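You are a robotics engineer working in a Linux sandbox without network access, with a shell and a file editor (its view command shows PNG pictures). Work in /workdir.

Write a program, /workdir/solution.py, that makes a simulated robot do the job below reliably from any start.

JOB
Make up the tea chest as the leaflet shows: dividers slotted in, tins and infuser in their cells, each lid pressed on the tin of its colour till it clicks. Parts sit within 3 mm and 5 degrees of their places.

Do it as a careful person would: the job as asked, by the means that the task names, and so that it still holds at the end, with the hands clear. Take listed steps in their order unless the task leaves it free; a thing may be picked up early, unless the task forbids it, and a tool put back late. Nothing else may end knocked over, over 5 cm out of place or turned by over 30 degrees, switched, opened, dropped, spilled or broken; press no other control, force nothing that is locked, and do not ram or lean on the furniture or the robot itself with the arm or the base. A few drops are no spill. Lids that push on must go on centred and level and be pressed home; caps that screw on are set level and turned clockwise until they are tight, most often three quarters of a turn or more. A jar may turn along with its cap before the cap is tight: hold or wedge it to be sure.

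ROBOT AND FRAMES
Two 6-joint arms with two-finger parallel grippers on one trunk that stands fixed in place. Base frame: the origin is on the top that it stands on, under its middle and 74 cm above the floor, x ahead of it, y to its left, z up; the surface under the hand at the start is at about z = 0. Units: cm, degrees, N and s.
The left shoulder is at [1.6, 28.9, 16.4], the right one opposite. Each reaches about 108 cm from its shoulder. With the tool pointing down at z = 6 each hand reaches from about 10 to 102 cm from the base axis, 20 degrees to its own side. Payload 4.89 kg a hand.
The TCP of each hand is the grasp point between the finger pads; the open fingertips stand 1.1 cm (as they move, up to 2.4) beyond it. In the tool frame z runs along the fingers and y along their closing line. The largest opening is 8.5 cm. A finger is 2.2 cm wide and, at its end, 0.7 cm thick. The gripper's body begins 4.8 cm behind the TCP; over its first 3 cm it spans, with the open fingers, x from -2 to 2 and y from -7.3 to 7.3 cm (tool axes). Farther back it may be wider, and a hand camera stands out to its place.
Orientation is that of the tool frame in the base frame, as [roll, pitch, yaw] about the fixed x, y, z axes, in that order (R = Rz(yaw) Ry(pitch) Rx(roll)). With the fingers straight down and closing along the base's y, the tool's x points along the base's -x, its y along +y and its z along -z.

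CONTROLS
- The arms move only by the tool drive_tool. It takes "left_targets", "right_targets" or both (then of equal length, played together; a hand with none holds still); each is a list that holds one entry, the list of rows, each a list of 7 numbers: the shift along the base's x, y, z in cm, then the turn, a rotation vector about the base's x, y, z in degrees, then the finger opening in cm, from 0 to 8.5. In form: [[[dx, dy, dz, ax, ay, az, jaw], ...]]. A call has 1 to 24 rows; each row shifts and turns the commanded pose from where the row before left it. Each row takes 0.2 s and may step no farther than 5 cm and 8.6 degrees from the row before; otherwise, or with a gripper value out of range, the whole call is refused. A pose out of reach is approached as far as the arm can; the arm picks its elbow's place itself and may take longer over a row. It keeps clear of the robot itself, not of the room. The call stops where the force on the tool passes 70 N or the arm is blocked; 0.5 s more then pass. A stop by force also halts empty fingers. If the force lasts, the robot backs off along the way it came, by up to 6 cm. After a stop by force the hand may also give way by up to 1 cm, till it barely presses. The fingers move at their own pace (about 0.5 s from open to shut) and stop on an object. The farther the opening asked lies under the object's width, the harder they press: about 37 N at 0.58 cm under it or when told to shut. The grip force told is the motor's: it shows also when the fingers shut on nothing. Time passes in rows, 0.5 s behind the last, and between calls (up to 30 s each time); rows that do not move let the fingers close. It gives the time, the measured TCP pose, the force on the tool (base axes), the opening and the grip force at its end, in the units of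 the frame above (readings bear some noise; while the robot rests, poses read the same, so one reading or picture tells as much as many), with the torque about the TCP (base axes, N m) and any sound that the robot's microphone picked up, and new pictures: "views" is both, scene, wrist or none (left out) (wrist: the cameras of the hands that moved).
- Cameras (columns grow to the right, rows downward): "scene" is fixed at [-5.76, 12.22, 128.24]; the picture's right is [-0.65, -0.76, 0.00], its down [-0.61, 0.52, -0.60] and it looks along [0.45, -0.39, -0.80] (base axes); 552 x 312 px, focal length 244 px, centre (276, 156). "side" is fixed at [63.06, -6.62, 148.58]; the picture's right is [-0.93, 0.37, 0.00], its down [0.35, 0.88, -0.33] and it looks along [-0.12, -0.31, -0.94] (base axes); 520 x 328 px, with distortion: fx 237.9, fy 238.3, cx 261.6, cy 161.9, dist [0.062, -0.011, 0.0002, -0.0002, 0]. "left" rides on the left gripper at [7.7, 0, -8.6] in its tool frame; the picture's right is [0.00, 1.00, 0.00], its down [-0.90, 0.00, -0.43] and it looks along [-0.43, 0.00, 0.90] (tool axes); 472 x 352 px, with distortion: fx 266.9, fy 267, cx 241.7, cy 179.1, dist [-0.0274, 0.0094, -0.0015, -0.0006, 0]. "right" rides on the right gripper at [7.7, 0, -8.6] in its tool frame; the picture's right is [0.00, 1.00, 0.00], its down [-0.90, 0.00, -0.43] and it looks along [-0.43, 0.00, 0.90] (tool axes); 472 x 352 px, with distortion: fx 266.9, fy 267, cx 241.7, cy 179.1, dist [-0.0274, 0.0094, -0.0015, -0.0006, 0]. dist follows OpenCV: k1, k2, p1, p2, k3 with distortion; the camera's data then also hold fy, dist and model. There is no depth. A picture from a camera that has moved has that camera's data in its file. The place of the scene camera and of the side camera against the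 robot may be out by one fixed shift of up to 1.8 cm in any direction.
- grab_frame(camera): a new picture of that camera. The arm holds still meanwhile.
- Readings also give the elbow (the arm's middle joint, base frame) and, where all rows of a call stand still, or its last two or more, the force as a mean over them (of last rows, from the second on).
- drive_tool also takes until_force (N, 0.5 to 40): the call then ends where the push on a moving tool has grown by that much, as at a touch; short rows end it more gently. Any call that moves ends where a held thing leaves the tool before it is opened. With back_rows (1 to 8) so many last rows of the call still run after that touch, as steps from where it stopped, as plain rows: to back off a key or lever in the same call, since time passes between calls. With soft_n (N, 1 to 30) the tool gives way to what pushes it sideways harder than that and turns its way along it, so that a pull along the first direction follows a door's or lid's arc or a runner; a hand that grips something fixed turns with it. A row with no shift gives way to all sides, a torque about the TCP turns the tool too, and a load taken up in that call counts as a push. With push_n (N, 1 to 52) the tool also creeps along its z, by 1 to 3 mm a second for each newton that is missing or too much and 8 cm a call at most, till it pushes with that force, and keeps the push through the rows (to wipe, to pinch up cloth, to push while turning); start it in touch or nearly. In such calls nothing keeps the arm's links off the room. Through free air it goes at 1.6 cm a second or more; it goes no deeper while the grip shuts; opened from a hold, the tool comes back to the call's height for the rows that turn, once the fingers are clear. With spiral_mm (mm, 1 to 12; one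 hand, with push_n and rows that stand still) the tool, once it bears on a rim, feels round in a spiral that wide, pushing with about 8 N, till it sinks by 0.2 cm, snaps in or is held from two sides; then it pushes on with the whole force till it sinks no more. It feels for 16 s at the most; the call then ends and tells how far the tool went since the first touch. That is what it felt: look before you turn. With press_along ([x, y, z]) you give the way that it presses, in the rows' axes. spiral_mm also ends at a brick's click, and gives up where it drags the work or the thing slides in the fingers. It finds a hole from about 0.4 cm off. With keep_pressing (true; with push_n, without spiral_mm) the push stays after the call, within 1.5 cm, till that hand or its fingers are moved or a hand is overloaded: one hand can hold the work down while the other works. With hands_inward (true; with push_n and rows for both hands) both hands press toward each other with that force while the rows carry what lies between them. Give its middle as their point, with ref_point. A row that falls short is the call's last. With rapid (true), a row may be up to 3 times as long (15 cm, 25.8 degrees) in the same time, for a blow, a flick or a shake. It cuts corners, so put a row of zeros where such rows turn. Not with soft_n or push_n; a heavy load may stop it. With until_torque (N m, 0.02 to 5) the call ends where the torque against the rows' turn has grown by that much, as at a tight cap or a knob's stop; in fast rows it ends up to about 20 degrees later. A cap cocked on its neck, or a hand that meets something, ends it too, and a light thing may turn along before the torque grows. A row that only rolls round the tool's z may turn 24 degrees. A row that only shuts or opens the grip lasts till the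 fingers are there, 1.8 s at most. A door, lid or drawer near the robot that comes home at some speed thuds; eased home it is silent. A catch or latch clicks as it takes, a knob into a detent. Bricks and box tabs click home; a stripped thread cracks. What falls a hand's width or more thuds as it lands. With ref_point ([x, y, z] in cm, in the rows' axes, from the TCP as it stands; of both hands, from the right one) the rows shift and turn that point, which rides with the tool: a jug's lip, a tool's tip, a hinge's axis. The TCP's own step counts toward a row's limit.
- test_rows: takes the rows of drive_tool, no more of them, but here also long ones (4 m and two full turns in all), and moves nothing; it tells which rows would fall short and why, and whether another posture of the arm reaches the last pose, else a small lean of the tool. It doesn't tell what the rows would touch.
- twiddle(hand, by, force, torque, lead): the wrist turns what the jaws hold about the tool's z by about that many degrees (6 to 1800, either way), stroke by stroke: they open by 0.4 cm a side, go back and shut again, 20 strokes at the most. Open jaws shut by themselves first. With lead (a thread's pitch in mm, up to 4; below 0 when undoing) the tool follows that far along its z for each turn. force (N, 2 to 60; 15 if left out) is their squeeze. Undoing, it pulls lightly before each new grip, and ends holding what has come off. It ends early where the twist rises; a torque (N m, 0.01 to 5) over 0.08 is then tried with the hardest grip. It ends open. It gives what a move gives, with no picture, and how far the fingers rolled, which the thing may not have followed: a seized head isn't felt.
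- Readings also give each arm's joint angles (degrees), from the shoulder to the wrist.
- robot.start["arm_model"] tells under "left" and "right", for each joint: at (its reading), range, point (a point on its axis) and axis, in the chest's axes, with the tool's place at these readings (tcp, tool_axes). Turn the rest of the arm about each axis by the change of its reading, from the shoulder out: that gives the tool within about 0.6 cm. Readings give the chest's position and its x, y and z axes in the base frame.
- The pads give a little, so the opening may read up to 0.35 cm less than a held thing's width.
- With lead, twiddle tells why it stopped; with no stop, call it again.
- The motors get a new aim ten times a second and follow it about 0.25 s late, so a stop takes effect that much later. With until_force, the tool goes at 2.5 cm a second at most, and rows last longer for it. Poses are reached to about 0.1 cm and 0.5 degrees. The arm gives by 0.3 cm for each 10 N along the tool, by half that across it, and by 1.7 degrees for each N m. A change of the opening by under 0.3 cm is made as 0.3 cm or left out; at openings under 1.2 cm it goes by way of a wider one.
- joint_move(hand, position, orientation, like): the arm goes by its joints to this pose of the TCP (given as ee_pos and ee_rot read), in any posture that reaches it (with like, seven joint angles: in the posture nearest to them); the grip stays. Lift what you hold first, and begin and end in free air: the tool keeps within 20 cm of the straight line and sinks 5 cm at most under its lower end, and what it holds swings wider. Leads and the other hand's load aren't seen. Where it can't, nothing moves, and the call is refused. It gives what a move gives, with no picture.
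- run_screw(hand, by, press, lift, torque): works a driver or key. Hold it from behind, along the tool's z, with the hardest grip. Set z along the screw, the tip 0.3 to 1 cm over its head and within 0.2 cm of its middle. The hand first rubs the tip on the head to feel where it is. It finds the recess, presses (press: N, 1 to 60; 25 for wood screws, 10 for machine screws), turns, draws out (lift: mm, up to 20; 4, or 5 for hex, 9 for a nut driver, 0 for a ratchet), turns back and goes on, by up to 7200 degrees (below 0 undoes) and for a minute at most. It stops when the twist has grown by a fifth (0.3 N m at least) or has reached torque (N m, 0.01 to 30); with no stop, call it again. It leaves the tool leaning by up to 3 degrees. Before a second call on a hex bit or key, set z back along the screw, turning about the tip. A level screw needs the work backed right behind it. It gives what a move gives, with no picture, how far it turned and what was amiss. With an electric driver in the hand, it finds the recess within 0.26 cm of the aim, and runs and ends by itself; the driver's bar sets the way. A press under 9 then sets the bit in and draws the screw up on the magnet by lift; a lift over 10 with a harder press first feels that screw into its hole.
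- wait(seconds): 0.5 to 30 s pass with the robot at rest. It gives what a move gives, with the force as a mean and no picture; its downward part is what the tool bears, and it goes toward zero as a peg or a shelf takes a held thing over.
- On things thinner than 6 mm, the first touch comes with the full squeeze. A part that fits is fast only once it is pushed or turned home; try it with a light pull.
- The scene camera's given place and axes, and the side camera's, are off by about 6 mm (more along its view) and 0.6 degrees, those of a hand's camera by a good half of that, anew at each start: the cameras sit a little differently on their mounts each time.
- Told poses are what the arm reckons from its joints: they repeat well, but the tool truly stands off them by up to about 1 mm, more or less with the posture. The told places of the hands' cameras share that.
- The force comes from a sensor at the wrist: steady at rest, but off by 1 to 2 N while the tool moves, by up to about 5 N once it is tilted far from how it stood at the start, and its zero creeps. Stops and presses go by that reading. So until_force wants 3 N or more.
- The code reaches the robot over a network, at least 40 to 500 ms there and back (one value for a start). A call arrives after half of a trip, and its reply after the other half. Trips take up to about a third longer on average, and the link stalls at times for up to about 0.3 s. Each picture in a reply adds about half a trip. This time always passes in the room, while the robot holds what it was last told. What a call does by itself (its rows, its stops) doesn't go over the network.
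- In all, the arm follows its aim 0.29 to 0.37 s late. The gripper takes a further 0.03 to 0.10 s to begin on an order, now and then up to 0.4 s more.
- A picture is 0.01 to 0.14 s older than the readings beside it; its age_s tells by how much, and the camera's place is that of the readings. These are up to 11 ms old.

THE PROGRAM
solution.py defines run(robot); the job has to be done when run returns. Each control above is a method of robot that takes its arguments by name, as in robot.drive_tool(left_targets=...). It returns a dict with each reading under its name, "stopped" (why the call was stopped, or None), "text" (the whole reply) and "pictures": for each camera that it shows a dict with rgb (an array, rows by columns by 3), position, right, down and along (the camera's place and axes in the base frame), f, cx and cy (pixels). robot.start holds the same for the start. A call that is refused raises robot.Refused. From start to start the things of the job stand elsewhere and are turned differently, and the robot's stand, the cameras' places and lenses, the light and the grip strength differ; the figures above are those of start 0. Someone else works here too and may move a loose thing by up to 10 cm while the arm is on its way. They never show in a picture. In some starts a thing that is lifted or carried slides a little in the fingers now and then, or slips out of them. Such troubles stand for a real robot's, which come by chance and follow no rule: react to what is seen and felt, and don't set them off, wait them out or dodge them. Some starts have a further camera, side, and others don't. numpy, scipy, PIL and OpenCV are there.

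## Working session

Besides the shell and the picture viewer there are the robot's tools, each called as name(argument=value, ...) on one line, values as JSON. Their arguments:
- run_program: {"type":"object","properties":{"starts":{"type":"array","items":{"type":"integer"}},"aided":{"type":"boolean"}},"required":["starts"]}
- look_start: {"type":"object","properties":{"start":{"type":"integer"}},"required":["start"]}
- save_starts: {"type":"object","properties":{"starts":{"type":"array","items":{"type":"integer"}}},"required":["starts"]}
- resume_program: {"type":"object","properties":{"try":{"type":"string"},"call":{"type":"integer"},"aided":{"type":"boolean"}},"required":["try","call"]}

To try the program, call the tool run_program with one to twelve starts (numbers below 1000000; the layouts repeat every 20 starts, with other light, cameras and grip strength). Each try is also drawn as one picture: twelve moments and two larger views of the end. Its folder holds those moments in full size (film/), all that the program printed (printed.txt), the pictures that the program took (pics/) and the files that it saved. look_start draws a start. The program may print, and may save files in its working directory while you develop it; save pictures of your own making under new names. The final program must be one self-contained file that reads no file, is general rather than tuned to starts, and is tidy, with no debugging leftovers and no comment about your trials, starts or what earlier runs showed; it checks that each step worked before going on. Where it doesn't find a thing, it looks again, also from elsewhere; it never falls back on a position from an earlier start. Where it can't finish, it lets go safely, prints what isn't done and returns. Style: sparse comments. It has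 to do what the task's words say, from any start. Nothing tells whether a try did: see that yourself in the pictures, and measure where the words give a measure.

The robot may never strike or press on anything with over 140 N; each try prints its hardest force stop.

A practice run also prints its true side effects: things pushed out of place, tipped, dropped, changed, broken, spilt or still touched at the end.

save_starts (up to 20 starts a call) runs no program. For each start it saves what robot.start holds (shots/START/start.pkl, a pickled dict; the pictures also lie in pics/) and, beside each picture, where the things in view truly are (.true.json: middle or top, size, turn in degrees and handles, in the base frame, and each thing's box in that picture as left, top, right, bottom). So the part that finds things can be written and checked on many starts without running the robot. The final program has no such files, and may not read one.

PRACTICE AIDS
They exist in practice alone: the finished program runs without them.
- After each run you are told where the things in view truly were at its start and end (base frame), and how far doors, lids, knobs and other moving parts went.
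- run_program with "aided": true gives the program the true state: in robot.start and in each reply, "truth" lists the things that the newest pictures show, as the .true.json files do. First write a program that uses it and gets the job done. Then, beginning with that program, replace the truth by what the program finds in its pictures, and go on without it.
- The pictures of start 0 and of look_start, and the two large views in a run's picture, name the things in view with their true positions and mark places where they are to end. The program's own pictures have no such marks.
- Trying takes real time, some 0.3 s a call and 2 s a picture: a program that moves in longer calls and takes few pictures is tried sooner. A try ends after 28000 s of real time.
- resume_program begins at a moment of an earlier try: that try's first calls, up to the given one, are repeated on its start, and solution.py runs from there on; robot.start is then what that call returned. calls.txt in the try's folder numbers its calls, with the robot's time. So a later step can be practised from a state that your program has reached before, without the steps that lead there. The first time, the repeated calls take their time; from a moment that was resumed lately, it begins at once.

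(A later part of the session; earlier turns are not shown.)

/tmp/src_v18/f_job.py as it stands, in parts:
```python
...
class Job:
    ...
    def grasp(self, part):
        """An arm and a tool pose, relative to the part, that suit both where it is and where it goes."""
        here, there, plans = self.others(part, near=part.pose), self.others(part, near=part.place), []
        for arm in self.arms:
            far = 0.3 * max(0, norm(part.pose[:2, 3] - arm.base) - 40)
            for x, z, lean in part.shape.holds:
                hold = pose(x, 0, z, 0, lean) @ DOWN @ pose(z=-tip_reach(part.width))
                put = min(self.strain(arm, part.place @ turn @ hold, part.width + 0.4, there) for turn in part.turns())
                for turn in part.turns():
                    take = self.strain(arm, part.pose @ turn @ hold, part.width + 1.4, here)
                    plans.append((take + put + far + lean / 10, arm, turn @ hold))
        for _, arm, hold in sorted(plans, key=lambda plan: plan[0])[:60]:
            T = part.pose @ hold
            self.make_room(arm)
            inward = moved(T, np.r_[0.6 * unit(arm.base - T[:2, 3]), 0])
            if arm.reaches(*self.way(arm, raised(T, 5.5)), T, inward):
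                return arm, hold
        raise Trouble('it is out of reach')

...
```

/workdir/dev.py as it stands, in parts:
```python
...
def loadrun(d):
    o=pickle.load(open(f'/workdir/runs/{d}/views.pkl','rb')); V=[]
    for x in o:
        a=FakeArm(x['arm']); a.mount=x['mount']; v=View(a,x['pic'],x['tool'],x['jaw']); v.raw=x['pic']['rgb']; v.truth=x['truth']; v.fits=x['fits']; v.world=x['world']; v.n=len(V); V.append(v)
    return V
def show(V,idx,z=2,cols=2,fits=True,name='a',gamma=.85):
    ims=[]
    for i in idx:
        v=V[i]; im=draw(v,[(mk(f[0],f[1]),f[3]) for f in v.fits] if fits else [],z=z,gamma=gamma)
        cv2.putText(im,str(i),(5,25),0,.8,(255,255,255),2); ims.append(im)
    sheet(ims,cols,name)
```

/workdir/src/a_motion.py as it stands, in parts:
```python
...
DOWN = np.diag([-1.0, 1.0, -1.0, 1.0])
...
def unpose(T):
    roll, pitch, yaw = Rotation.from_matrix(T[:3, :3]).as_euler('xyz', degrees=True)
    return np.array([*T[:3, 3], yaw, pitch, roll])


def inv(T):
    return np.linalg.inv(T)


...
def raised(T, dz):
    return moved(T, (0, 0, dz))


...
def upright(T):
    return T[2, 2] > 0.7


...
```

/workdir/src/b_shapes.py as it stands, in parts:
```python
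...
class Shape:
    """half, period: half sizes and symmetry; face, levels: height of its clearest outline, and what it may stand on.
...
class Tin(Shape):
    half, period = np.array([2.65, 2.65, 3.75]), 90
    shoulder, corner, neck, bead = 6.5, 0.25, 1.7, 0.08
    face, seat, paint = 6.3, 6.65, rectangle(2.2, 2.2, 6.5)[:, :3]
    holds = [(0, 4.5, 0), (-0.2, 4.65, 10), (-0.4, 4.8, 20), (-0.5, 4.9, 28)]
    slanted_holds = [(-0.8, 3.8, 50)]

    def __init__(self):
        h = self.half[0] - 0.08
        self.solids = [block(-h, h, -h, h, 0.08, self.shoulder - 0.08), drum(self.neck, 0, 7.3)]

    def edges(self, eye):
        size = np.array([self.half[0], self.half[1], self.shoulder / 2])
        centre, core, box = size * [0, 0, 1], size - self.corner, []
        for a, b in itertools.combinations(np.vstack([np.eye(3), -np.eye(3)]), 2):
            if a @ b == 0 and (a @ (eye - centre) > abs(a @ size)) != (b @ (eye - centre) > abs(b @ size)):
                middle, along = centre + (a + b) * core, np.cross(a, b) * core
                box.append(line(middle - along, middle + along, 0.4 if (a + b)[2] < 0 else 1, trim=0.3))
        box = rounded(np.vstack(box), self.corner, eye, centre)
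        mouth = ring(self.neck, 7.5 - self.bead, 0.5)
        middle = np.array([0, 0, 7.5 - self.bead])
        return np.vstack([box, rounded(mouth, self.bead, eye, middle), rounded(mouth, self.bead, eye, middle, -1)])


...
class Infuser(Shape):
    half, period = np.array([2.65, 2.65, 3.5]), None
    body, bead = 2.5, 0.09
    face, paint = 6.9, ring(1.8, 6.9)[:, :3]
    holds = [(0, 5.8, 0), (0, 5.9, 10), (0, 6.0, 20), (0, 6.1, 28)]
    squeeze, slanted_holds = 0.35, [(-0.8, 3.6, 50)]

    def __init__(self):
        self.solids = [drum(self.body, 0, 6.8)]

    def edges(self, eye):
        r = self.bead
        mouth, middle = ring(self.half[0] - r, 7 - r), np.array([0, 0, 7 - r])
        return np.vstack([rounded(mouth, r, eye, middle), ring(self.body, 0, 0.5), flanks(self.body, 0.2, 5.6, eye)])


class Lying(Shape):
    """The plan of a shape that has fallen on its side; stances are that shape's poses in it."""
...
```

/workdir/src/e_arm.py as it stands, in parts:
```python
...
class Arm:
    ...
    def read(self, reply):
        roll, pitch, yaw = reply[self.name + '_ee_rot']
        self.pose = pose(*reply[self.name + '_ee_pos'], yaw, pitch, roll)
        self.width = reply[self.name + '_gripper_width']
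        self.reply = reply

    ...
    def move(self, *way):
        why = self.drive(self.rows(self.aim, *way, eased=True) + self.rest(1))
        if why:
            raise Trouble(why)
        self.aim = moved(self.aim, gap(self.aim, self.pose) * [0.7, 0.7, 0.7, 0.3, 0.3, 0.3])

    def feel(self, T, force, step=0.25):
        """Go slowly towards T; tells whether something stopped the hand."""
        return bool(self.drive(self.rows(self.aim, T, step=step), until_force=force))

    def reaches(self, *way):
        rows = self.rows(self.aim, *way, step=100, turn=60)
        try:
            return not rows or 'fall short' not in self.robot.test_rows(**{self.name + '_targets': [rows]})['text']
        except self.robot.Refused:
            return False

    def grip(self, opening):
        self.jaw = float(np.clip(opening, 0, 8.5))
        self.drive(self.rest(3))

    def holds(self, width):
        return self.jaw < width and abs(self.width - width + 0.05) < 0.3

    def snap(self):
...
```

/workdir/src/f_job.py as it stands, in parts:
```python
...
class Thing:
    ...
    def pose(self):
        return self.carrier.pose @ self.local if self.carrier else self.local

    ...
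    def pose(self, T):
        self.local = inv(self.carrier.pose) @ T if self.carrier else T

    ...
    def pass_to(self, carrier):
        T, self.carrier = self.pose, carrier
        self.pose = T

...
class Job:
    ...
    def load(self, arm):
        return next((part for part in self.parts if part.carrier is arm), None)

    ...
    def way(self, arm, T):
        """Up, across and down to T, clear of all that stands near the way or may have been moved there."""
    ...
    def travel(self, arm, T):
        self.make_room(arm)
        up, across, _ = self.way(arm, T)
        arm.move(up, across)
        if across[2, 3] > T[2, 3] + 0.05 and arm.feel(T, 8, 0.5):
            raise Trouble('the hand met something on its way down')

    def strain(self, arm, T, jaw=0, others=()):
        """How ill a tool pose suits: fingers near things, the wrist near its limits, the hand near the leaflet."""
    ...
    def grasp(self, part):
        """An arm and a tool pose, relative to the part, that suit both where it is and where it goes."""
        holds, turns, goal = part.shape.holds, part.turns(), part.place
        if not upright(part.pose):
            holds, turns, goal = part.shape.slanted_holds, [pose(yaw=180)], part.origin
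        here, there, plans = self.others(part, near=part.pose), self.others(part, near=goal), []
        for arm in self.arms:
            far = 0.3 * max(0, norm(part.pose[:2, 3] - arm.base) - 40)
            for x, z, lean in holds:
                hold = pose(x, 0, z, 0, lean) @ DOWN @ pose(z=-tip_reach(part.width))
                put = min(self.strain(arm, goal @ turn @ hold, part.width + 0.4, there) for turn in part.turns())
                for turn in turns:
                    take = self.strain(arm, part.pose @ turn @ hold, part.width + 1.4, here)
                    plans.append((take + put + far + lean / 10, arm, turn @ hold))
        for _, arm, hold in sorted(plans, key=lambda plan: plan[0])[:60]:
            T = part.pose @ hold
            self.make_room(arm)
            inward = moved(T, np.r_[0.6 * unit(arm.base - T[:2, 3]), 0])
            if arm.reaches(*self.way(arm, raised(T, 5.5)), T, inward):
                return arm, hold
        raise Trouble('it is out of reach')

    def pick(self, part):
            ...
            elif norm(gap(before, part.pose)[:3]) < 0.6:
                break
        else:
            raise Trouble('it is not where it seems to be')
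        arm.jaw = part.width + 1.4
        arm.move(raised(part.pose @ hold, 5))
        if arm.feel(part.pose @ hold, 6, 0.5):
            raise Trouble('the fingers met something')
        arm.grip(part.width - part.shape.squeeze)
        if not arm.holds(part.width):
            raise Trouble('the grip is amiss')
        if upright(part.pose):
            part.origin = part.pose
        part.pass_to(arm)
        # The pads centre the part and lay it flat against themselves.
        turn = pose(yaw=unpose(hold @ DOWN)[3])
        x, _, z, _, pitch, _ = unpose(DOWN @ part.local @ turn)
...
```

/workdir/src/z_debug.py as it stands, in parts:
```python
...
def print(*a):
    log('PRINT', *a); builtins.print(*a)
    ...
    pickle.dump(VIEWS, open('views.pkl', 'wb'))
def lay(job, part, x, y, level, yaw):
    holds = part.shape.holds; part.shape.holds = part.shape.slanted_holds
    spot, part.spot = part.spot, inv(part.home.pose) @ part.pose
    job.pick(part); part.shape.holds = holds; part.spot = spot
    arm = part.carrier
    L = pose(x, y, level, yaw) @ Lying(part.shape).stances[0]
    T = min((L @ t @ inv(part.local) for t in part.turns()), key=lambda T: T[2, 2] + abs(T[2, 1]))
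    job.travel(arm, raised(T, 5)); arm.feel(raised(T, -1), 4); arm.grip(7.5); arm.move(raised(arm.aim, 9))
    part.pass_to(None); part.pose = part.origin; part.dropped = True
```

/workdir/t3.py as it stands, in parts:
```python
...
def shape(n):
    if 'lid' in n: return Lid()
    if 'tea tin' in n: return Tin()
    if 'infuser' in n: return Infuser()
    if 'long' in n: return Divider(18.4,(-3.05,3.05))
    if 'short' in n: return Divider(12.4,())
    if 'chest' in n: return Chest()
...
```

```bash
cd /workdir; ls runs/027_start13 runs/027_start13/film | head -40; cat runs/027_start13/printed.txt | head -30; cat runs/027_start13/log.txt | cut -c1-220 | head -70; cat shots/13/pics/*scene.true.json | python -c "
import json,sys
d=json.load(sys.stdin)
for t in (d if isinstance(d,list) else d.get('things',d)): print(t)
" | cut -c1-260
```

```text
runs/027_start13:
calls.txt
film
film.png
log.txt
pics
printed.txt
solution.py
views.pkl

runs/027_start13/film:
00_0s.png
01_32s.png
02_75s.png
03_101s.png
04_170s.png
05_217s.png
06_308s.png
07_383s.png
08_529s.png
09_652s.png
10_847s.png
11_898s.png
~~~~~^^^^^^^^^^^^
  File "solution.py", line 582, in move
    raise Trouble(why)
<run_path>.Trouble: the arm fell short

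PICK infuser
  #1 test left every row is in reach
  #2 t882 l 19 [ 0.59 -0.48 -2.61]  -> [ 42.4   25.64  12.74 -45.    50.     0.  ] w 7.8 g 0.0 F [0.5, -0.3, 2.4] M [-0.11, -0.2, -0.03]  
  #3 t883 l 1 [-0.06  0.   -0.33] {'until_force': 8} -> [ 42.37  25.65  12.43 -45.    50.     0.  ] w 7.8 g 0.1 F [0.8, -0.1, 2.4] M [-0.13, -0.15, 0.0]  
  #4 t884 l 2 [0. 0. 0.] {'views': 'wrist'} -> [ 42.38  25.65  12.44 -45.    50.     0.  ] w 7.8 g 0.0 F [0.9, -0.5, 2.2] M [-0.08, -0.13, -0.03]  
  view 0
    fit Infuser [0]  [41.82 26.14  2.    0.    0.    0.  ] d [ 0.04 -0.03  0.    0.    0.    0.  ] share 0.82 seen 64
    fit Infuser [0]  [41.82 26.14  2.    0.    0.    0.  ] d [ 0.04 -0.03  0.    0.    0.    0.  ] share 0.82 seen 64
  #5 t887 l 5 [ 0.04 -0.03 -0.5 ]  -> [ 42.36  25.66  11.89 -45.    50.     0.  ] w 6.72 g 0.1 F [0.7, -0.4, 3.2] M [-0.18, -0.27, -0.02]  
  #6 t890 l 10 [-0.01 -0.03 -4.99] {'until_force': 6} -> [ 42.4   25.65   6.98 -45.    50.     0.  ] w 6.72 g 0.0 F [1.0, -0.4, 2.3] M [-0.12, -0.14, 0.0]  
  #7 t892 l 3 [0. 0. 0.]  -> [ 42.4   25.65   6.98 -45.    50.     0.  ] w 5.04 g 17.7 F [0.8, -0.5, 2.5] M [-0.11, -0.18, -0.03] stopped in row 3 (left hand): the held thing left the tool; the commanded pose is now the 
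  #8 t892 l 2 [0. 0. 0.] {'views': 'wrist'} -> [ 42.4   25.65   6.96 -45.    50.     0.  ] w 5.04 g 3.7 F [0.5, -0.4, 2.1] M [-0.12, -0.21, -0.05] stopped in row 2 (left hand): the held thing left the tool; the commanded
  view 1 ('truth-belief', array([-0.16,  0.21,  0.02]), 'tilt', 0, [2.0, 9.1])
    fit Infuser [1]  [41.89 26.22  1.98 -0.    0.    0.  ] d [ 0.03  0.03  0.    0.   -0.   -0.  ] share 0.31 seen 42
    fit Infuser [1]  [41.87 26.23  1.91 -0.    0.    0.  ] d [-0.02  0.01 -0.07 -0.   -0.   -0.  ] share 0.32 seen 42
    fit Infuser [1]  [41.71 26.4   1.48 -0.    0.    0.  ] d [-0.18  0.18 -0.5  -0.   -0.   -0.  ] share 0.64 seen 45
    APPARENT infuser held [0.11 0.   0.55 0.64]
  #9 t894 l 4 [0.  0.  1.6] {'until_force': 14} -> [ 42.36  25.7    8.5  -45.    50.     0.  ] w 5.04 g 3.2 F [0.8, -0.4, 1.3] M [-0.07, -0.13, -0.04]  
  #10 t898 l 19 [-7.56 -2.73  1.85]  -> [ 35.81  23.29  10.23 -40.9  -29.1    0.3 ] w 5.04 g 3.6 F [-0.6, -1.1, 0.0] M [0.15, -0.11, 0.06]  
    TILTED {'name': 'tea infuser', 'centre': [36.7, 22.5, 9.0], 'size': [5.3, 5.3, 7.0], 'yaw': -125.0, 'tilt': 80, 'foot_top_z': [4.8, 13.2]}
Traceback (most recent call last):
  File "solution.py", line 1181, in run
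    _run(Proxy(robot))
    ~~~~^^^^^^^^^^^^^^
  File "solution.py", line 1209, in _run
    lay(job, p, 36, 22, 2, 140)
    ~~~^^^^^^^^^^^^^^^^^^^^^^^^
  File "solution.py", line 1195, in lay
    job.travel(arm, raised(T, 5)); arm.feel(raised(T, -1), 4); arm.grip(7.5); arm.move(raised(arm.aim, 9))
    ~~~~~~~~~~^^^^^^^^^^^^^^^^^^^
  File "solution.py", line 724, in travel
    arm.move(up, across)
    ~~~~~~~~^^^^^^^^^^^^
  File "solution.py", line 582, in move
    raise Trouble(why)
<run_path>.Trouble: the arm fell short

CPU 1.111539588
{'name': 'wooden tea chest', 'centre': [31.9, -3.7, 2.4], 'size': [19.6, 13.5, 4.8], 'yaw': 25.0, 'tilt': 0, 'foot_top_z': [0.0, 4.8], 'box': [315, 184, 360, 221]}
{'name': 'long divider', 'centre': [46.3, -28.5, 2.8], 'size': [18.4, 0.5, 4.0], 'yaw': -93.0, 'tilt': 0, 'foot_top_z': [0.8, 4.8], 'box': [249, 206, 292, 221]}
{'name': 'short divider', 'centre': [35.3, -27.9, 2.8], 'size': [12.4, 0.5, 4.0], 'yaw': -93.0, 'tilt': 0, 'foot_top_z': [0.8, 4.8], 'box': [265, 192, 293, 204]}
{'name': 'short divider', 'centre': [40.8, -28.2, 2.8], 'size': [12.4, 0.5, 4.0], 'yaw': -93.0, 'tilt': 0, 'foot_top_z': [0.8, 4.8], 'box': [261, 200, 289, 212]}
{'name': 'red tea tin', 'centre': [21.6, 22.0, 5.8], 'size': [5.3, 5.3, 7.5], 'yaw': -107.0, 'tilt': 0, 'foot_top_z': [2.0, 9.5], 'box': [394, 183, 411, 205]}
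{'name': 'blue tea tin', 'centre': [33.2, 28.9, 5.8], 'size': [5.3, 5.3, 7.5], 'yaw': -107.0, 'tilt': 0, 'foot_top_z': [2.0, 9.5], 'box': [410, 202, 428, 225]}
{'name': 'green tea tin', 'centre': [38.8, 16.6, 5.8], 'size': [5.3, 5.3, 7.5], 'yaw': -107.0, 'tilt': 0, 'foot_top_z': [2.0, 9.5], 'box': [377, 205, 396, 229]}
{'name': 'yellow tea tin', 'centre': [30.2, 19.3, 5.8], 'size': [5.3, 5.3, 7.5], 'yaw': -107.0, 'tilt': 0, 'foot_top_z': [2.0, 9.5], 'box': [386, 194, 404, 217]}
{'name': 'purple tea tin', 'centre': [24.6, 31.6, 5.8], 'size': [5.3, 5.3, 7.5], 'yaw': -107.0, 'tilt': 0, 'foot_top_z': [2.0, 9.5], 'box': [417, 190, 435, 213]}
{'name': 'tea infuser', 'centre': [41.8, 26.2, 5.5], 'size': [5.3, 5.3, 7.0], 'yaw': -107.0, 'tilt': 0, 'foot_top_z': [2.0, 9.0], 'box': [403, 214, 420, 235]}
{'name': 'red tin lid', 'centre': [29.7, -35.1, 2.8], 'size': [4.1, 4.1, 1.5], 'yaw': -93.0, 'tilt': 0, 'foot_top_z': [2.0, 3.5], 'box': [262, 185, 271, 193]}
{'name': 'blue tin lid', 'centre': [24.4, -23.4, 2.8], 'size': [4.1, 4.1, 1.5], 'yaw': -93.0, 'tilt': 0, 'foot_top_z': [2.0, 3.5], 'box': [291, 182, 300, 190]}
{'name': 'green tin lid', 'centre': [30.6, -20.1, 2.8], 'size': [4.1, 4.1, 1.5], 'yaw': -93.0, 'tilt': 0, 'foot_top_z': [2.0, 3.5], 'box': [295, 191, 304, 200]}
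{'name': 'yellow tin lid', 'centre': [23.9, -31.0, 2.8], 'size': [4.1, 4.1, 1.5], 'yaw': -93.0, 'tilt': 0, 'foot_top_z': [2.0, 3.5], 'box': [274, 179, 284, 187]}
{'name': 'purple tin lid', 'centre': [30.1, -27.6, 2.8], 'size': [4.1, 4.1, 1.5], 'yaw': -93.0, 'tilt': 0, 'foot_top_z': [2.0, 3.5], 'box': [278, 188, 288, 196]}
{'name': 'tea chest leaflet', 'centre': [64.7, 7.6, 13.3], 'size': [42.0, 19.3, 26.5], 'yaw': -96.0, 'tilt': 0, 'foot_top_z': [0.0, 26.5], 'box': [293, 206, 427, 263]}
```

View /workdir/runs/023_start13/film.png

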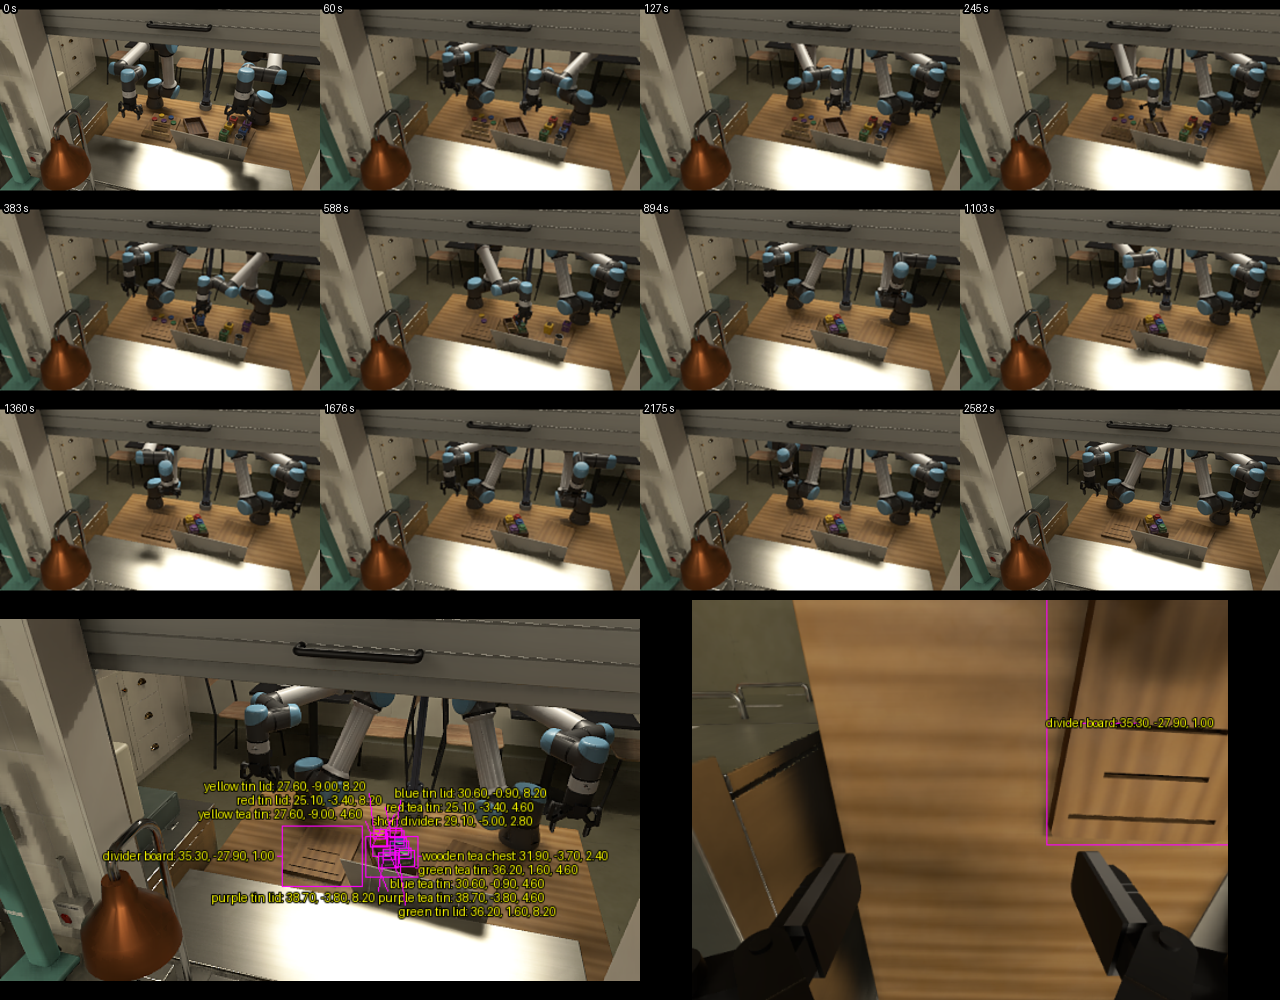

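```bash
cd /workdir; for r in 024_start13 025_start13 026_start13; do echo == $r; tail -22 runs/$r/solution.py | grep -A30 'job.front = 48' | cut -c1-200; grep -E "TILTED|left the tool|HEARD|PRINT" runs/$r/log.txt | cut -c1-260 | head -8; done; echo; grep -E "TILTED|left the tool" runs/0{14,17,23}_*/log.txt | cut -c1-250 | head -40
```

```text
== 024_start13
== 025_start13
== 026_start13
    job.front = 48
    p = job.parts[-1]; left.jaw = 8.5
    job.overview()
    c = np.array([42.3, 17.2, 4.6])
    for yaw, lean, d in ((0,25,38),(0,25,24),(60,-10,26),(-60,-10,26),(120,-10,26),(-120,-10,26)):
        job.look_from(left, [viewpoint(c, d, yaw, lean)])
  #2 t898 l 12 [-6.05 14.68 14.41]  -> [33.03 30.04 32.92 -0.   24.8  -0.2 ] w 8.49 g 0.0 F [0.0, -0.1, 1.0] M [0.05, -0.11, -0.05]  HEARD thud

runs/014_start0/log.txt:    TILTED {'name': 'short divider', 'centre': [35.7, -20.6, 8.3], 'size': [12.4, 0.5, 4.0], 'yaw': 4.0, 'tilt': 4, 'foot_top_z': [5.9, 10.8]}
runs/014_start0/log.txt:    TILTED {'name': 'short divider', 'centre': [33.1, -8.1, 8.0], 'size': [12.4, 0.5, 4.0], 'yaw': 90.0, 'tilt': 4, 'foot_top_z': [5.5, 10.4]}
runs/014_start0/log.txt:    TILTED {'name': 'short divider', 'centre': [34.8, -25.4, 8.3], 'size': [12.4, 0.5, 4.0], 'yaw': -26.0, 'tilt': 4, 'foot_top_z': [5.8, 10.7]}
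runs/014_start0/log.txt:    TILTED {'name': 'short divider', 'centre': [31.8, -36.2, 7.7], 'size': [12.4, 0.5, 4.0], 'yaw': -107.0, 'tilt': 4, 'foot_top_z': [5.3, 10.2]}
runs/014_start0/log.txt:  #166 t403 l 23 [  4.34 -26.39   6.56]  -> [32.01 21.3  16.69  4.5  -0.1  -0.1 ] w 4.52 g 0.1 F [-0.2, 0.4, -0.9] M [-0.06, -0.02, -0.01] stopped in row 5 (left hand): the held thing left the tool; the commanded pose is now t
runs/014_start0/log.txt:PRINT blue tin: stopped in row 5 (left hand): the held thing left the tool; the commanded pose is now the measured one
runs/014_start4/log.txt:  #129 t276 l 24 [  9.9  -18.88   7.16]  -> [24.28 25.29 17.82 -6.2   0.1  -0.2 ] w 4.51 g 0.0 F [-0.3, 0.3, 0.1] M [-0.04, -0.03, -0.02] stopped in row 7 (left hand): the held thing left the tool; the commanded pose is now th
runs/014_start4/log.txt:PRINT red tin: stopped in row 7 (left hand): the held thing left the tool; the commanded pose is now the measured one
runs/014_start4/log.txt:    TILTED {'name': 'red tin lid', 'centre': [37.0, 10.0, 11.6], 'size': [4.1, 4.1, 1.5], 'yaw': -29.0, 'tilt': 6, 'foot_top_z': [10.6, 12.5]}
runs/014_start4/log.txt:    TILTED {'name': 'red tin lid', 'centre': [37.0, 9.9, 10.9], 'size': [4.1, 4.1, 1.5], 'yaw': -29.0, 'tilt': 6, 'foot_top_z': [9.9, 11.9]}
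runs/014_start4/log.txt:    TILTED {'name': 'red tin lid', 'centre': [34.2, 6.5, 10.9], 'size': [4.1, 4.1, 1.5], 'yaw': -29.0, 'tilt': 6, 'foot_top_z': [9.9, 11.9]}
runs/014_start4/log.txt:    TILTED {'name': 'red tin lid', 'centre': [34.2, 6.4, 9.8], 'size': [4.1, 4.1, 1.5], 'yaw': -29.0, 'tilt': 6, 'foot_top_z': [8.8, 10.8]}
runs/014_start4/log.txt:    TILTED {'name': 'red tin lid', 'centre': [34.2, 6.4, 9.1], 'size': [4.1, 4.1, 1.5], 'yaw': -29.0, 'tilt': 4, 'foot_top_z': [8.2, 10.0]}
runs/017_start12/log.txt:    TILTED {'name': 'short divider', 'centre': [29.2, -16.7, 5.1], 'size': [12.4, 0.5, 4.0], 'yaw': 107.0, 'tilt': 17, 'foot_top_z': [1.3, 8.8]}
runs/017_start2/log.txt:    TILTED {'name': 'long divider', 'centre': [43.4, -23.5, 3.5], 'size': [18.4, 0.5, 4.0], 'yaw': -82.0, 'tilt': 4, 'foot_top_z': [0.9, 6.2]}
runs/017_start2/log.txt:    TILTED {'name': 'long divider', 'centre': [43.4, -23.5, 3.4], 'size': [18.4, 0.5, 4.0], 'yaw': -82.0, 'tilt': 4, 'foot_top_z': [0.8, 6.0]}
runs/017_start3/log.txt:    TILTED {'name': 'long divider', 'centre': [35.3, -0.1, 4.8], 'size': [18.4, 0.5, 4.0], 'yaw': -53.0, 'tilt': 13, 'foot_top_z': [0.8, 8.8]}
runs/017_start3/log.txt:    TILTED {'name': 'long divider', 'centre': [35.2, -0.2, 10.8], 'size': [18.4, 0.5, 4.0], 'yaw': -53.0, 'tilt': 13, 'foot_top_z': [6.8, 14.7]}
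runs/017_start3/log.txt:    TILTED {'name': 'long divider', 'centre': [40.3, 3.6, 13.8], 'size': [18.4, 0.5, 4.0], 'yaw': -53.0, 'tilt': 13, 'foot_top_z': [9.8, 17.7]}
runs/017_start3/log.txt:    TILTED {'name': 'long divider', 'centre': [40.3, 3.6, 9.7], 'size': [18.4, 0.5, 4.0], 'yaw': -53.0, 'tilt': 13, 'foot_top_z': [5.7, 13.6]}
runs/017_start3/log.txt:  #529 t1052 l 22 [ -4.88 -33.01   7.15]  -> [40.51 23.09 18.67  7.1   0.3   0.2 ] w 4.48 g 0.1 F [-0.1, -0.1, 0.0] M [-0.01, -0.01, -0.01] stopped in row 12 (left hand): the held thing left the tool; the commanded pose is now
runs/017_start3/log.txt:PRINT infuser: stopped in row 12 (left hand): the held thing left the tool; the commanded pose is now the measured one
runs/017_start6/log.txt:    TILTED {'name': 'blue tin lid', 'centre': [30.4, -0.7, 8.9], 'size': [4.1, 4.1, 1.5], 'yaw': -33.0, 'tilt': 6, 'foot_top_z': [7.9, 9.9]}
runs/017_start6/log.txt:    TILTED {'name': 'blue tin lid', 'centre': [30.3, -0.7, 15.0], 'size': [4.1, 4.1, 1.5], 'yaw': -33.0, 'tilt': 6, 'foot_top_z': [14.0, 16.0]}
runs/017_start6/log.txt:    TILTED {'name': 'blue tin lid', 'centre': [24.9, -24.1, 11.3], 'size': [4.1, 4.1, 1.5], 'yaw': -91.0, 'tilt': 6, 'foot_top_z': [10.3, 12.4]}
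runs/017_start6/log.txt:    TILTED {'name': 'blue tin lid', 'centre': [25.0, -24.1, 7.3], 'size': [4.1, 4.1, 1.5], 'yaw': -91.0, 'tilt': 6, 'foot_top_z': [6.2, 8.3]}
runs/017_start6/log.txt:  #384 t768 l 18 [  4.13 -21.62   7.06]  -> [26.59 29.41 13.58  4.9   0.2  -0.2 ] w 4.52 g 0.0 F [0.4, 0.2, 0.4] M [-0.02, 0.05, -0.01] stopped in row 4 (left hand): the held thing left the tool; the commanded pose is now the 
runs/017_start6/log.txt:PRINT purple tin: stopped in row 4 (left hand): the held thing left the tool; the commanded pose is now the measured one
runs/023_start13/log.txt:  #390 t889 l 22 [ -8.69 -32.56   7.09]  -> [41.76 26.13 17.99 -0.1  -0.1   0.  ] w 4.47 g 0.0 F [-0.2, -0.3, 0.8] M [0.04, -0.07, -0.04] stopped in row 6 (left hand): the held thing left the tool; the commanded pose is now t
runs/023_start13/log.txt:    TILTED {'name': 'tea infuser', 'centre': [40.6, 34.8, 3.9], 'size': [5.3, 5.3, 7.0], 'yaw': 159.0, 'tilt': 115, 'foot_top_z': [-0.9, 8.6]}
runs/023_start13/log.txt:PRINT infuser: stopped in row 6 (left hand): the held thing left the tool; the commanded pose is now the measured one
runs/023_start13/log.txt:    TILTED {'name': 'tea infuser', 'centre': [58.8, 44.5, 2.6], 'size': [5.3, 5.3, 7.0], 'yaw': 22.0, 'tilt': 89, 'foot_top_z': [-1.2, 6.4]}
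runs/023_start13/log.txt:    TILTED {'name': 'tea infuser', 'centre': [62.8, 46.1, 2.6], 'size': [5.3, 5.3, 7.0], 'yaw': 23.0, 'tilt': 89, 'foot_top_z': [-1.2, 6.4]}
runs/023_start13/log.txt:    TILTED {'name': 'tea infuser', 'centre': [81.9, 51.5, 2.6], 'size': [5.3, 5.3, 7.0], 'yaw': -172.0, 'tilt': 89, 'foot_top_z': [-1.2, 6.4]}
runs/023_start13/log.txt:    TILTED {'name': 'tea infuser', 'centre': [82.3, 51.5, 2.6], 'size': [5.3, 5.3, 7.0], 'yaw': -171.0, 'tilt': 89, 'foot_top_z': [-1.2, 6.4]}grep: runs/024_start13/log.txt: No such file or directory
grep: runs/025_start13/log.txt: No such file or directory
```

```bash
cd /workdir; cat > t18.py <<'EOF'
from dev import *
V=loadrun('026_start13')
print(len(V))
for v in V: print(v.n, v.arm.name, unpose(v.tool@DOWN).round(0), [(t['centre'],t['yaw'],t['tilt']) for t in v.truth if 'infuser' in t['name']])
show(V,[0,1,6,7,8,9],z=1.4,cols=3,fits=False)
EOF
python t18.py
```

```text
12
0 left [33. 30. 33. -0. 25. -0.] [([38.9, 15.4, 5.5], -100.0, 0)]
1 left [38. 12. 33.  0. 25. -0.] [([38.9, 15.4, 5.5], -100.0, 0)]
2 left [33. -6. 33.  0. 25. -0.] [([38.9, 15.4, 5.5], -100.0, 0)]
3 right [ 33. -38.  33.  -0.  25.  -0.] [([38.9, 15.4, 5.5], -100.0, 0)]
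4 right [ 38. -20.  33.  -0.  25.  -0.] [([38.9, 15.4, 5.5], -100.0, 0)]
5 right [33. -2. 33.  0. 25. -0.] [([38.9, 15.4, 5.5], -100.0, 0)]
6 left [45. 17. 31.  0. 25. -0.] [([38.9, 15.4, 5.5], -100.0, 0)]
7 left [45. 17. 18.  0. 25. -0.] [([38.9, 15.4, 5.5], -100.0, 0)]
8 left [ 39.  12.  19.  60. -10.   0.] [([38.9, 15.4, 5.5], -100.0, 0)]
9 left [ 39.  22.  19. -60. -10.  -0.] [([38.9, 15.4, 5.5], -100.0, 0)]
10 left [ 45.  12.  19. 120. -10.  -0.] [([38.9, 15.4, 5.5], -100.0, 0)]
11 left [  45.   23.   19. -120.  -10.    0.] [([38.9, 15.4, 5.5], -100.0, 0)]
```

View /workdir/v/a.png

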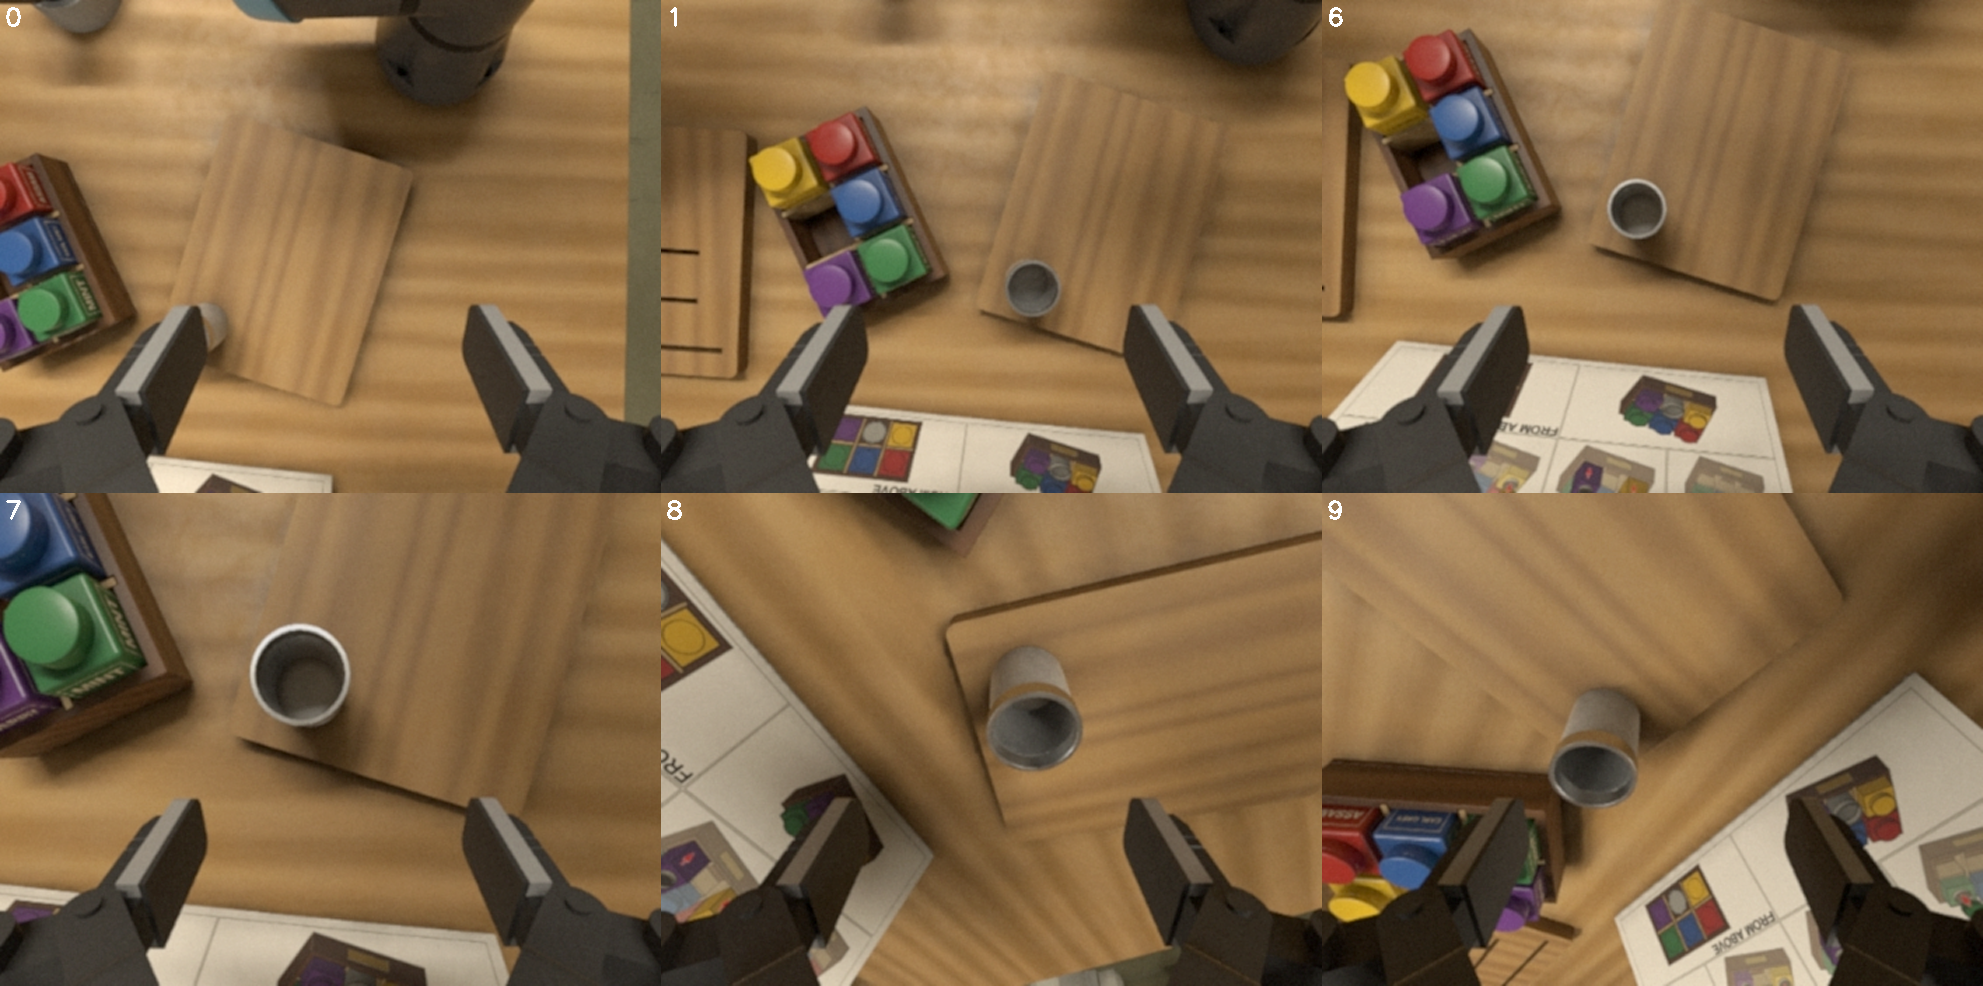

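```bash
cd /workdir; python - <<'EOF'
import re
def sub(f,a,b,n=1):
    s=open(f).read(); assert s.count(a)>=1,(f,a); open(f,'w').write(s.replace(a,b) if n==0 else s.replace(a,b,n))
sub('src/e_arm.py',"""        return self.jaw < width and abs(self.width - width + 0.05) < 0.3
""","""        return self.reply[self.name + '_grasp_force'] > 8 and abs(self.width - width + 0.05) < 0.25 + 0.03 * width
""")
sub('src/b_shapes.py',"slanted_holds = [(-0.8, 3.8, 50)]","slanted_holds = [(-0.4, 3.6, 50), (-0.6, 3.8, 62), (0.4, 3.6, -42)]")
sub('src/b_shapes.py',"squeeze, slanted_holds = 0.35, [(-0.8, 3.6, 50)]","squeeze, slanted_holds = 0.35, [(-0.3, 3.2, 50), (-0.4, 3.4, 62), (0.3, 3.2, -42)]")
sub('src/f_job.py',"""        holds, turns, goal = part.shape.holds, part.turns(), part.place
        if not upright(part.pose):
            holds, turns, goal = part.shape.slanted_holds, [pose(yaw=180)], part.origin
""","""        holds, goal = (part.shape.holds, part.place) if upright(part.pose) else (part.shape.slanted_holds, part.origin)
""")
sub('src/f_job.py',"""                for turn in turns:
                    take = self.strain(arm, part.pose @ turn @ hold, part.width + 1.4, here)
                    plans.append((take + put + far + lean / 10, arm, turn @ hold))
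""","""                for turn in part.turns():
                    T = part.pose @ turn @ hold
                    if T[2, 2] < -0.5 and abs(T[2, 1]) < 0.2:
                        take = self.strain(arm, T, part.width + 1.4, here)
                        plans.append((take + put + far + abs(lean) / 10, arm, turn @ hold))
""")
sub('src/f_job.py',"arm.grip(part.width - part.shape.squeeze)","arm.grip(part.width - (part.shape.squeeze if upright(part.pose) else Shape.squeeze))")
s=open('src/z_debug.py').read()
s=s[:s.index('def lay(')]+'''def lay(job, part, x, y, level, yaw):
    holds = part.shape.holds; part.shape.holds = part.shape.slanted_holds[:1]
    spot, part.spot = part.spot, inv(part.home.pose) @ part.pose
    sq, part.shape.squeeze = part.shape.squeeze, 0.8
    job.pick(part); part.shape.holds = holds; part.spot = spot; part.shape.squeeze = sq
    arm = part.carrier
    for dy in (0, 20, -20, 40, -40, 60, -60):
        L = pose(x, y, level, yaw + dy) @ Lying(part.shape).stances[0]
        T = min((L @ t @ inv(part.local) for t in part.turns()), key=lambda T: T[2, 2] + abs(T[2, 1]))
        if arm.reaches(*job.way(arm, raised(T, 5)), T): break
    job.travel(arm, raised(T, 5)); arm.feel(raised(T, -1), 4); arm.grip(7.5); arm.move(raised(arm.aim, 9))
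    part.pass_to(None); part.pose = part.origin; part.dropped = True
'''
open('src/z_debug.py','w').write(s)
EOF
python rb.py 023_start13 71 "p = job.parts[-1]
lay(job, p, 36, 24, 2, 40)
job.overview()
job.overview(5)
persist(p.name, lambda again: job.install(p, True), 4)"
```

```text
(no output)
```

resume_program(try="023_start13", call=383, aided=true)

```text
start 13: the program ran to its end; ended at 1132 s after 118 calls; force stops 0; side effects: none; picture: runs/028_start13/film.png
truly, at the start (base frame, cm): wooden tea chest middle [31.9, -3.7, 2.4], turned 25.0 degrees; long divider middle [46.3, -28.5, 2.8], turned -93.0 degrees; short divider middle [35.3, -27.9, 2.8], turned -93.0 degrees; short divider middle [40.8, -28.2, 2.8], turned -93.0 degrees; red tea tin middle [21.6, 22.0, 5.8], turned -107.0 degrees; blue tea tin middle [33.2, 28.9, 5.8], turned -107.0 degrees; green tea tin middle [38.8, 16.6, 5.8], turned -107.0 degrees; yellow tea tin middle [30.2, 19.3, 5.8], turned -107.0 degrees; purple tea tin middle [24.6, 31.6, 5.8], turned -107.0 degrees; tea infuser middle [41.8, 26.2, 5.5], turned -107.0 degrees; red tin lid middle [29.7, -35.1, 2.8], turned -93.0 degrees; blue tin lid middle [24.4, -23.4, 2.8], turned -93.0 degrees; green tin lid middle [30.6, -20.1, 2.8], turned -93.0 degrees; yellow tin lid middle [23.9, -31.0, 2.8], turned -93.0 degrees; purple tin lid middle [30.1, -27.6, 2.8], turned -93.0 degrees; tea chest leaflet middle [64.7, 7.6, 13.3], turned -96.0 degrees
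truly, at the end (base frame, cm): wooden tea chest middle [31.9, -3.7, 2.4], turned 25.0 degrees; long divider middle [31.9, -3.7, 2.8], turned -155.0 degrees; short divider middle [29.1, -5.0, 2.8], turned -65.0 degrees; short divider middle [34.7, -2.4, 2.8], turned -65.0 degrees; red tea tin middle [25.1, -3.4, 4.6], turned -155.0 degrees; blue tea tin middle [30.6, -0.9, 4.6], turned -65.0 degrees; green tea tin middle [36.2, 1.6, 4.6], turned -65.0 degrees; yellow tea tin middle [27.6, -9.0, 4.6], turned -155.0 degrees; purple tea tin middle [38.7, -3.8, 4.6], turned -155.0 degrees; tea infuser middle [33.2, -6.4, 4.3], turned 14.0 degrees; red tin lid middle [25.1, -3.4, 8.2], turned -38.0 degrees; blue tin lid middle [30.6, -0.9, 8.2], turned -68.0 degrees; green tin lid middle [36.2, 1.6, 8.2], turned -68.0 degrees; yellow tin lid middle [27.6, -9.0, 8.2], turned -39.0 degrees; purple tin lid middle [38.7, -3.8, 8.2], turned -38.0 degrees; divider board middle [35.3, -27.9, 1.0], turned -93.0 degrees
solution.py:764: UserWarning: Gimbal lock detected. Setting third angle to zero since it is not possible to uniquely determine all angles.
  T, share, seen = fit(views, shape, T, RESTING, self.others(thing, near=T), reaches)
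solution.py:849: UserWarning: Gimbal lock detected. Setting third angle to zero since it is not possible to uniquely determine all angles.
  tries = (fit([view], thing.shape, thing.pose, RESTING, others, reaches) for reaches in REACHES)
infuser: it has fallen over and must be stood up first
```

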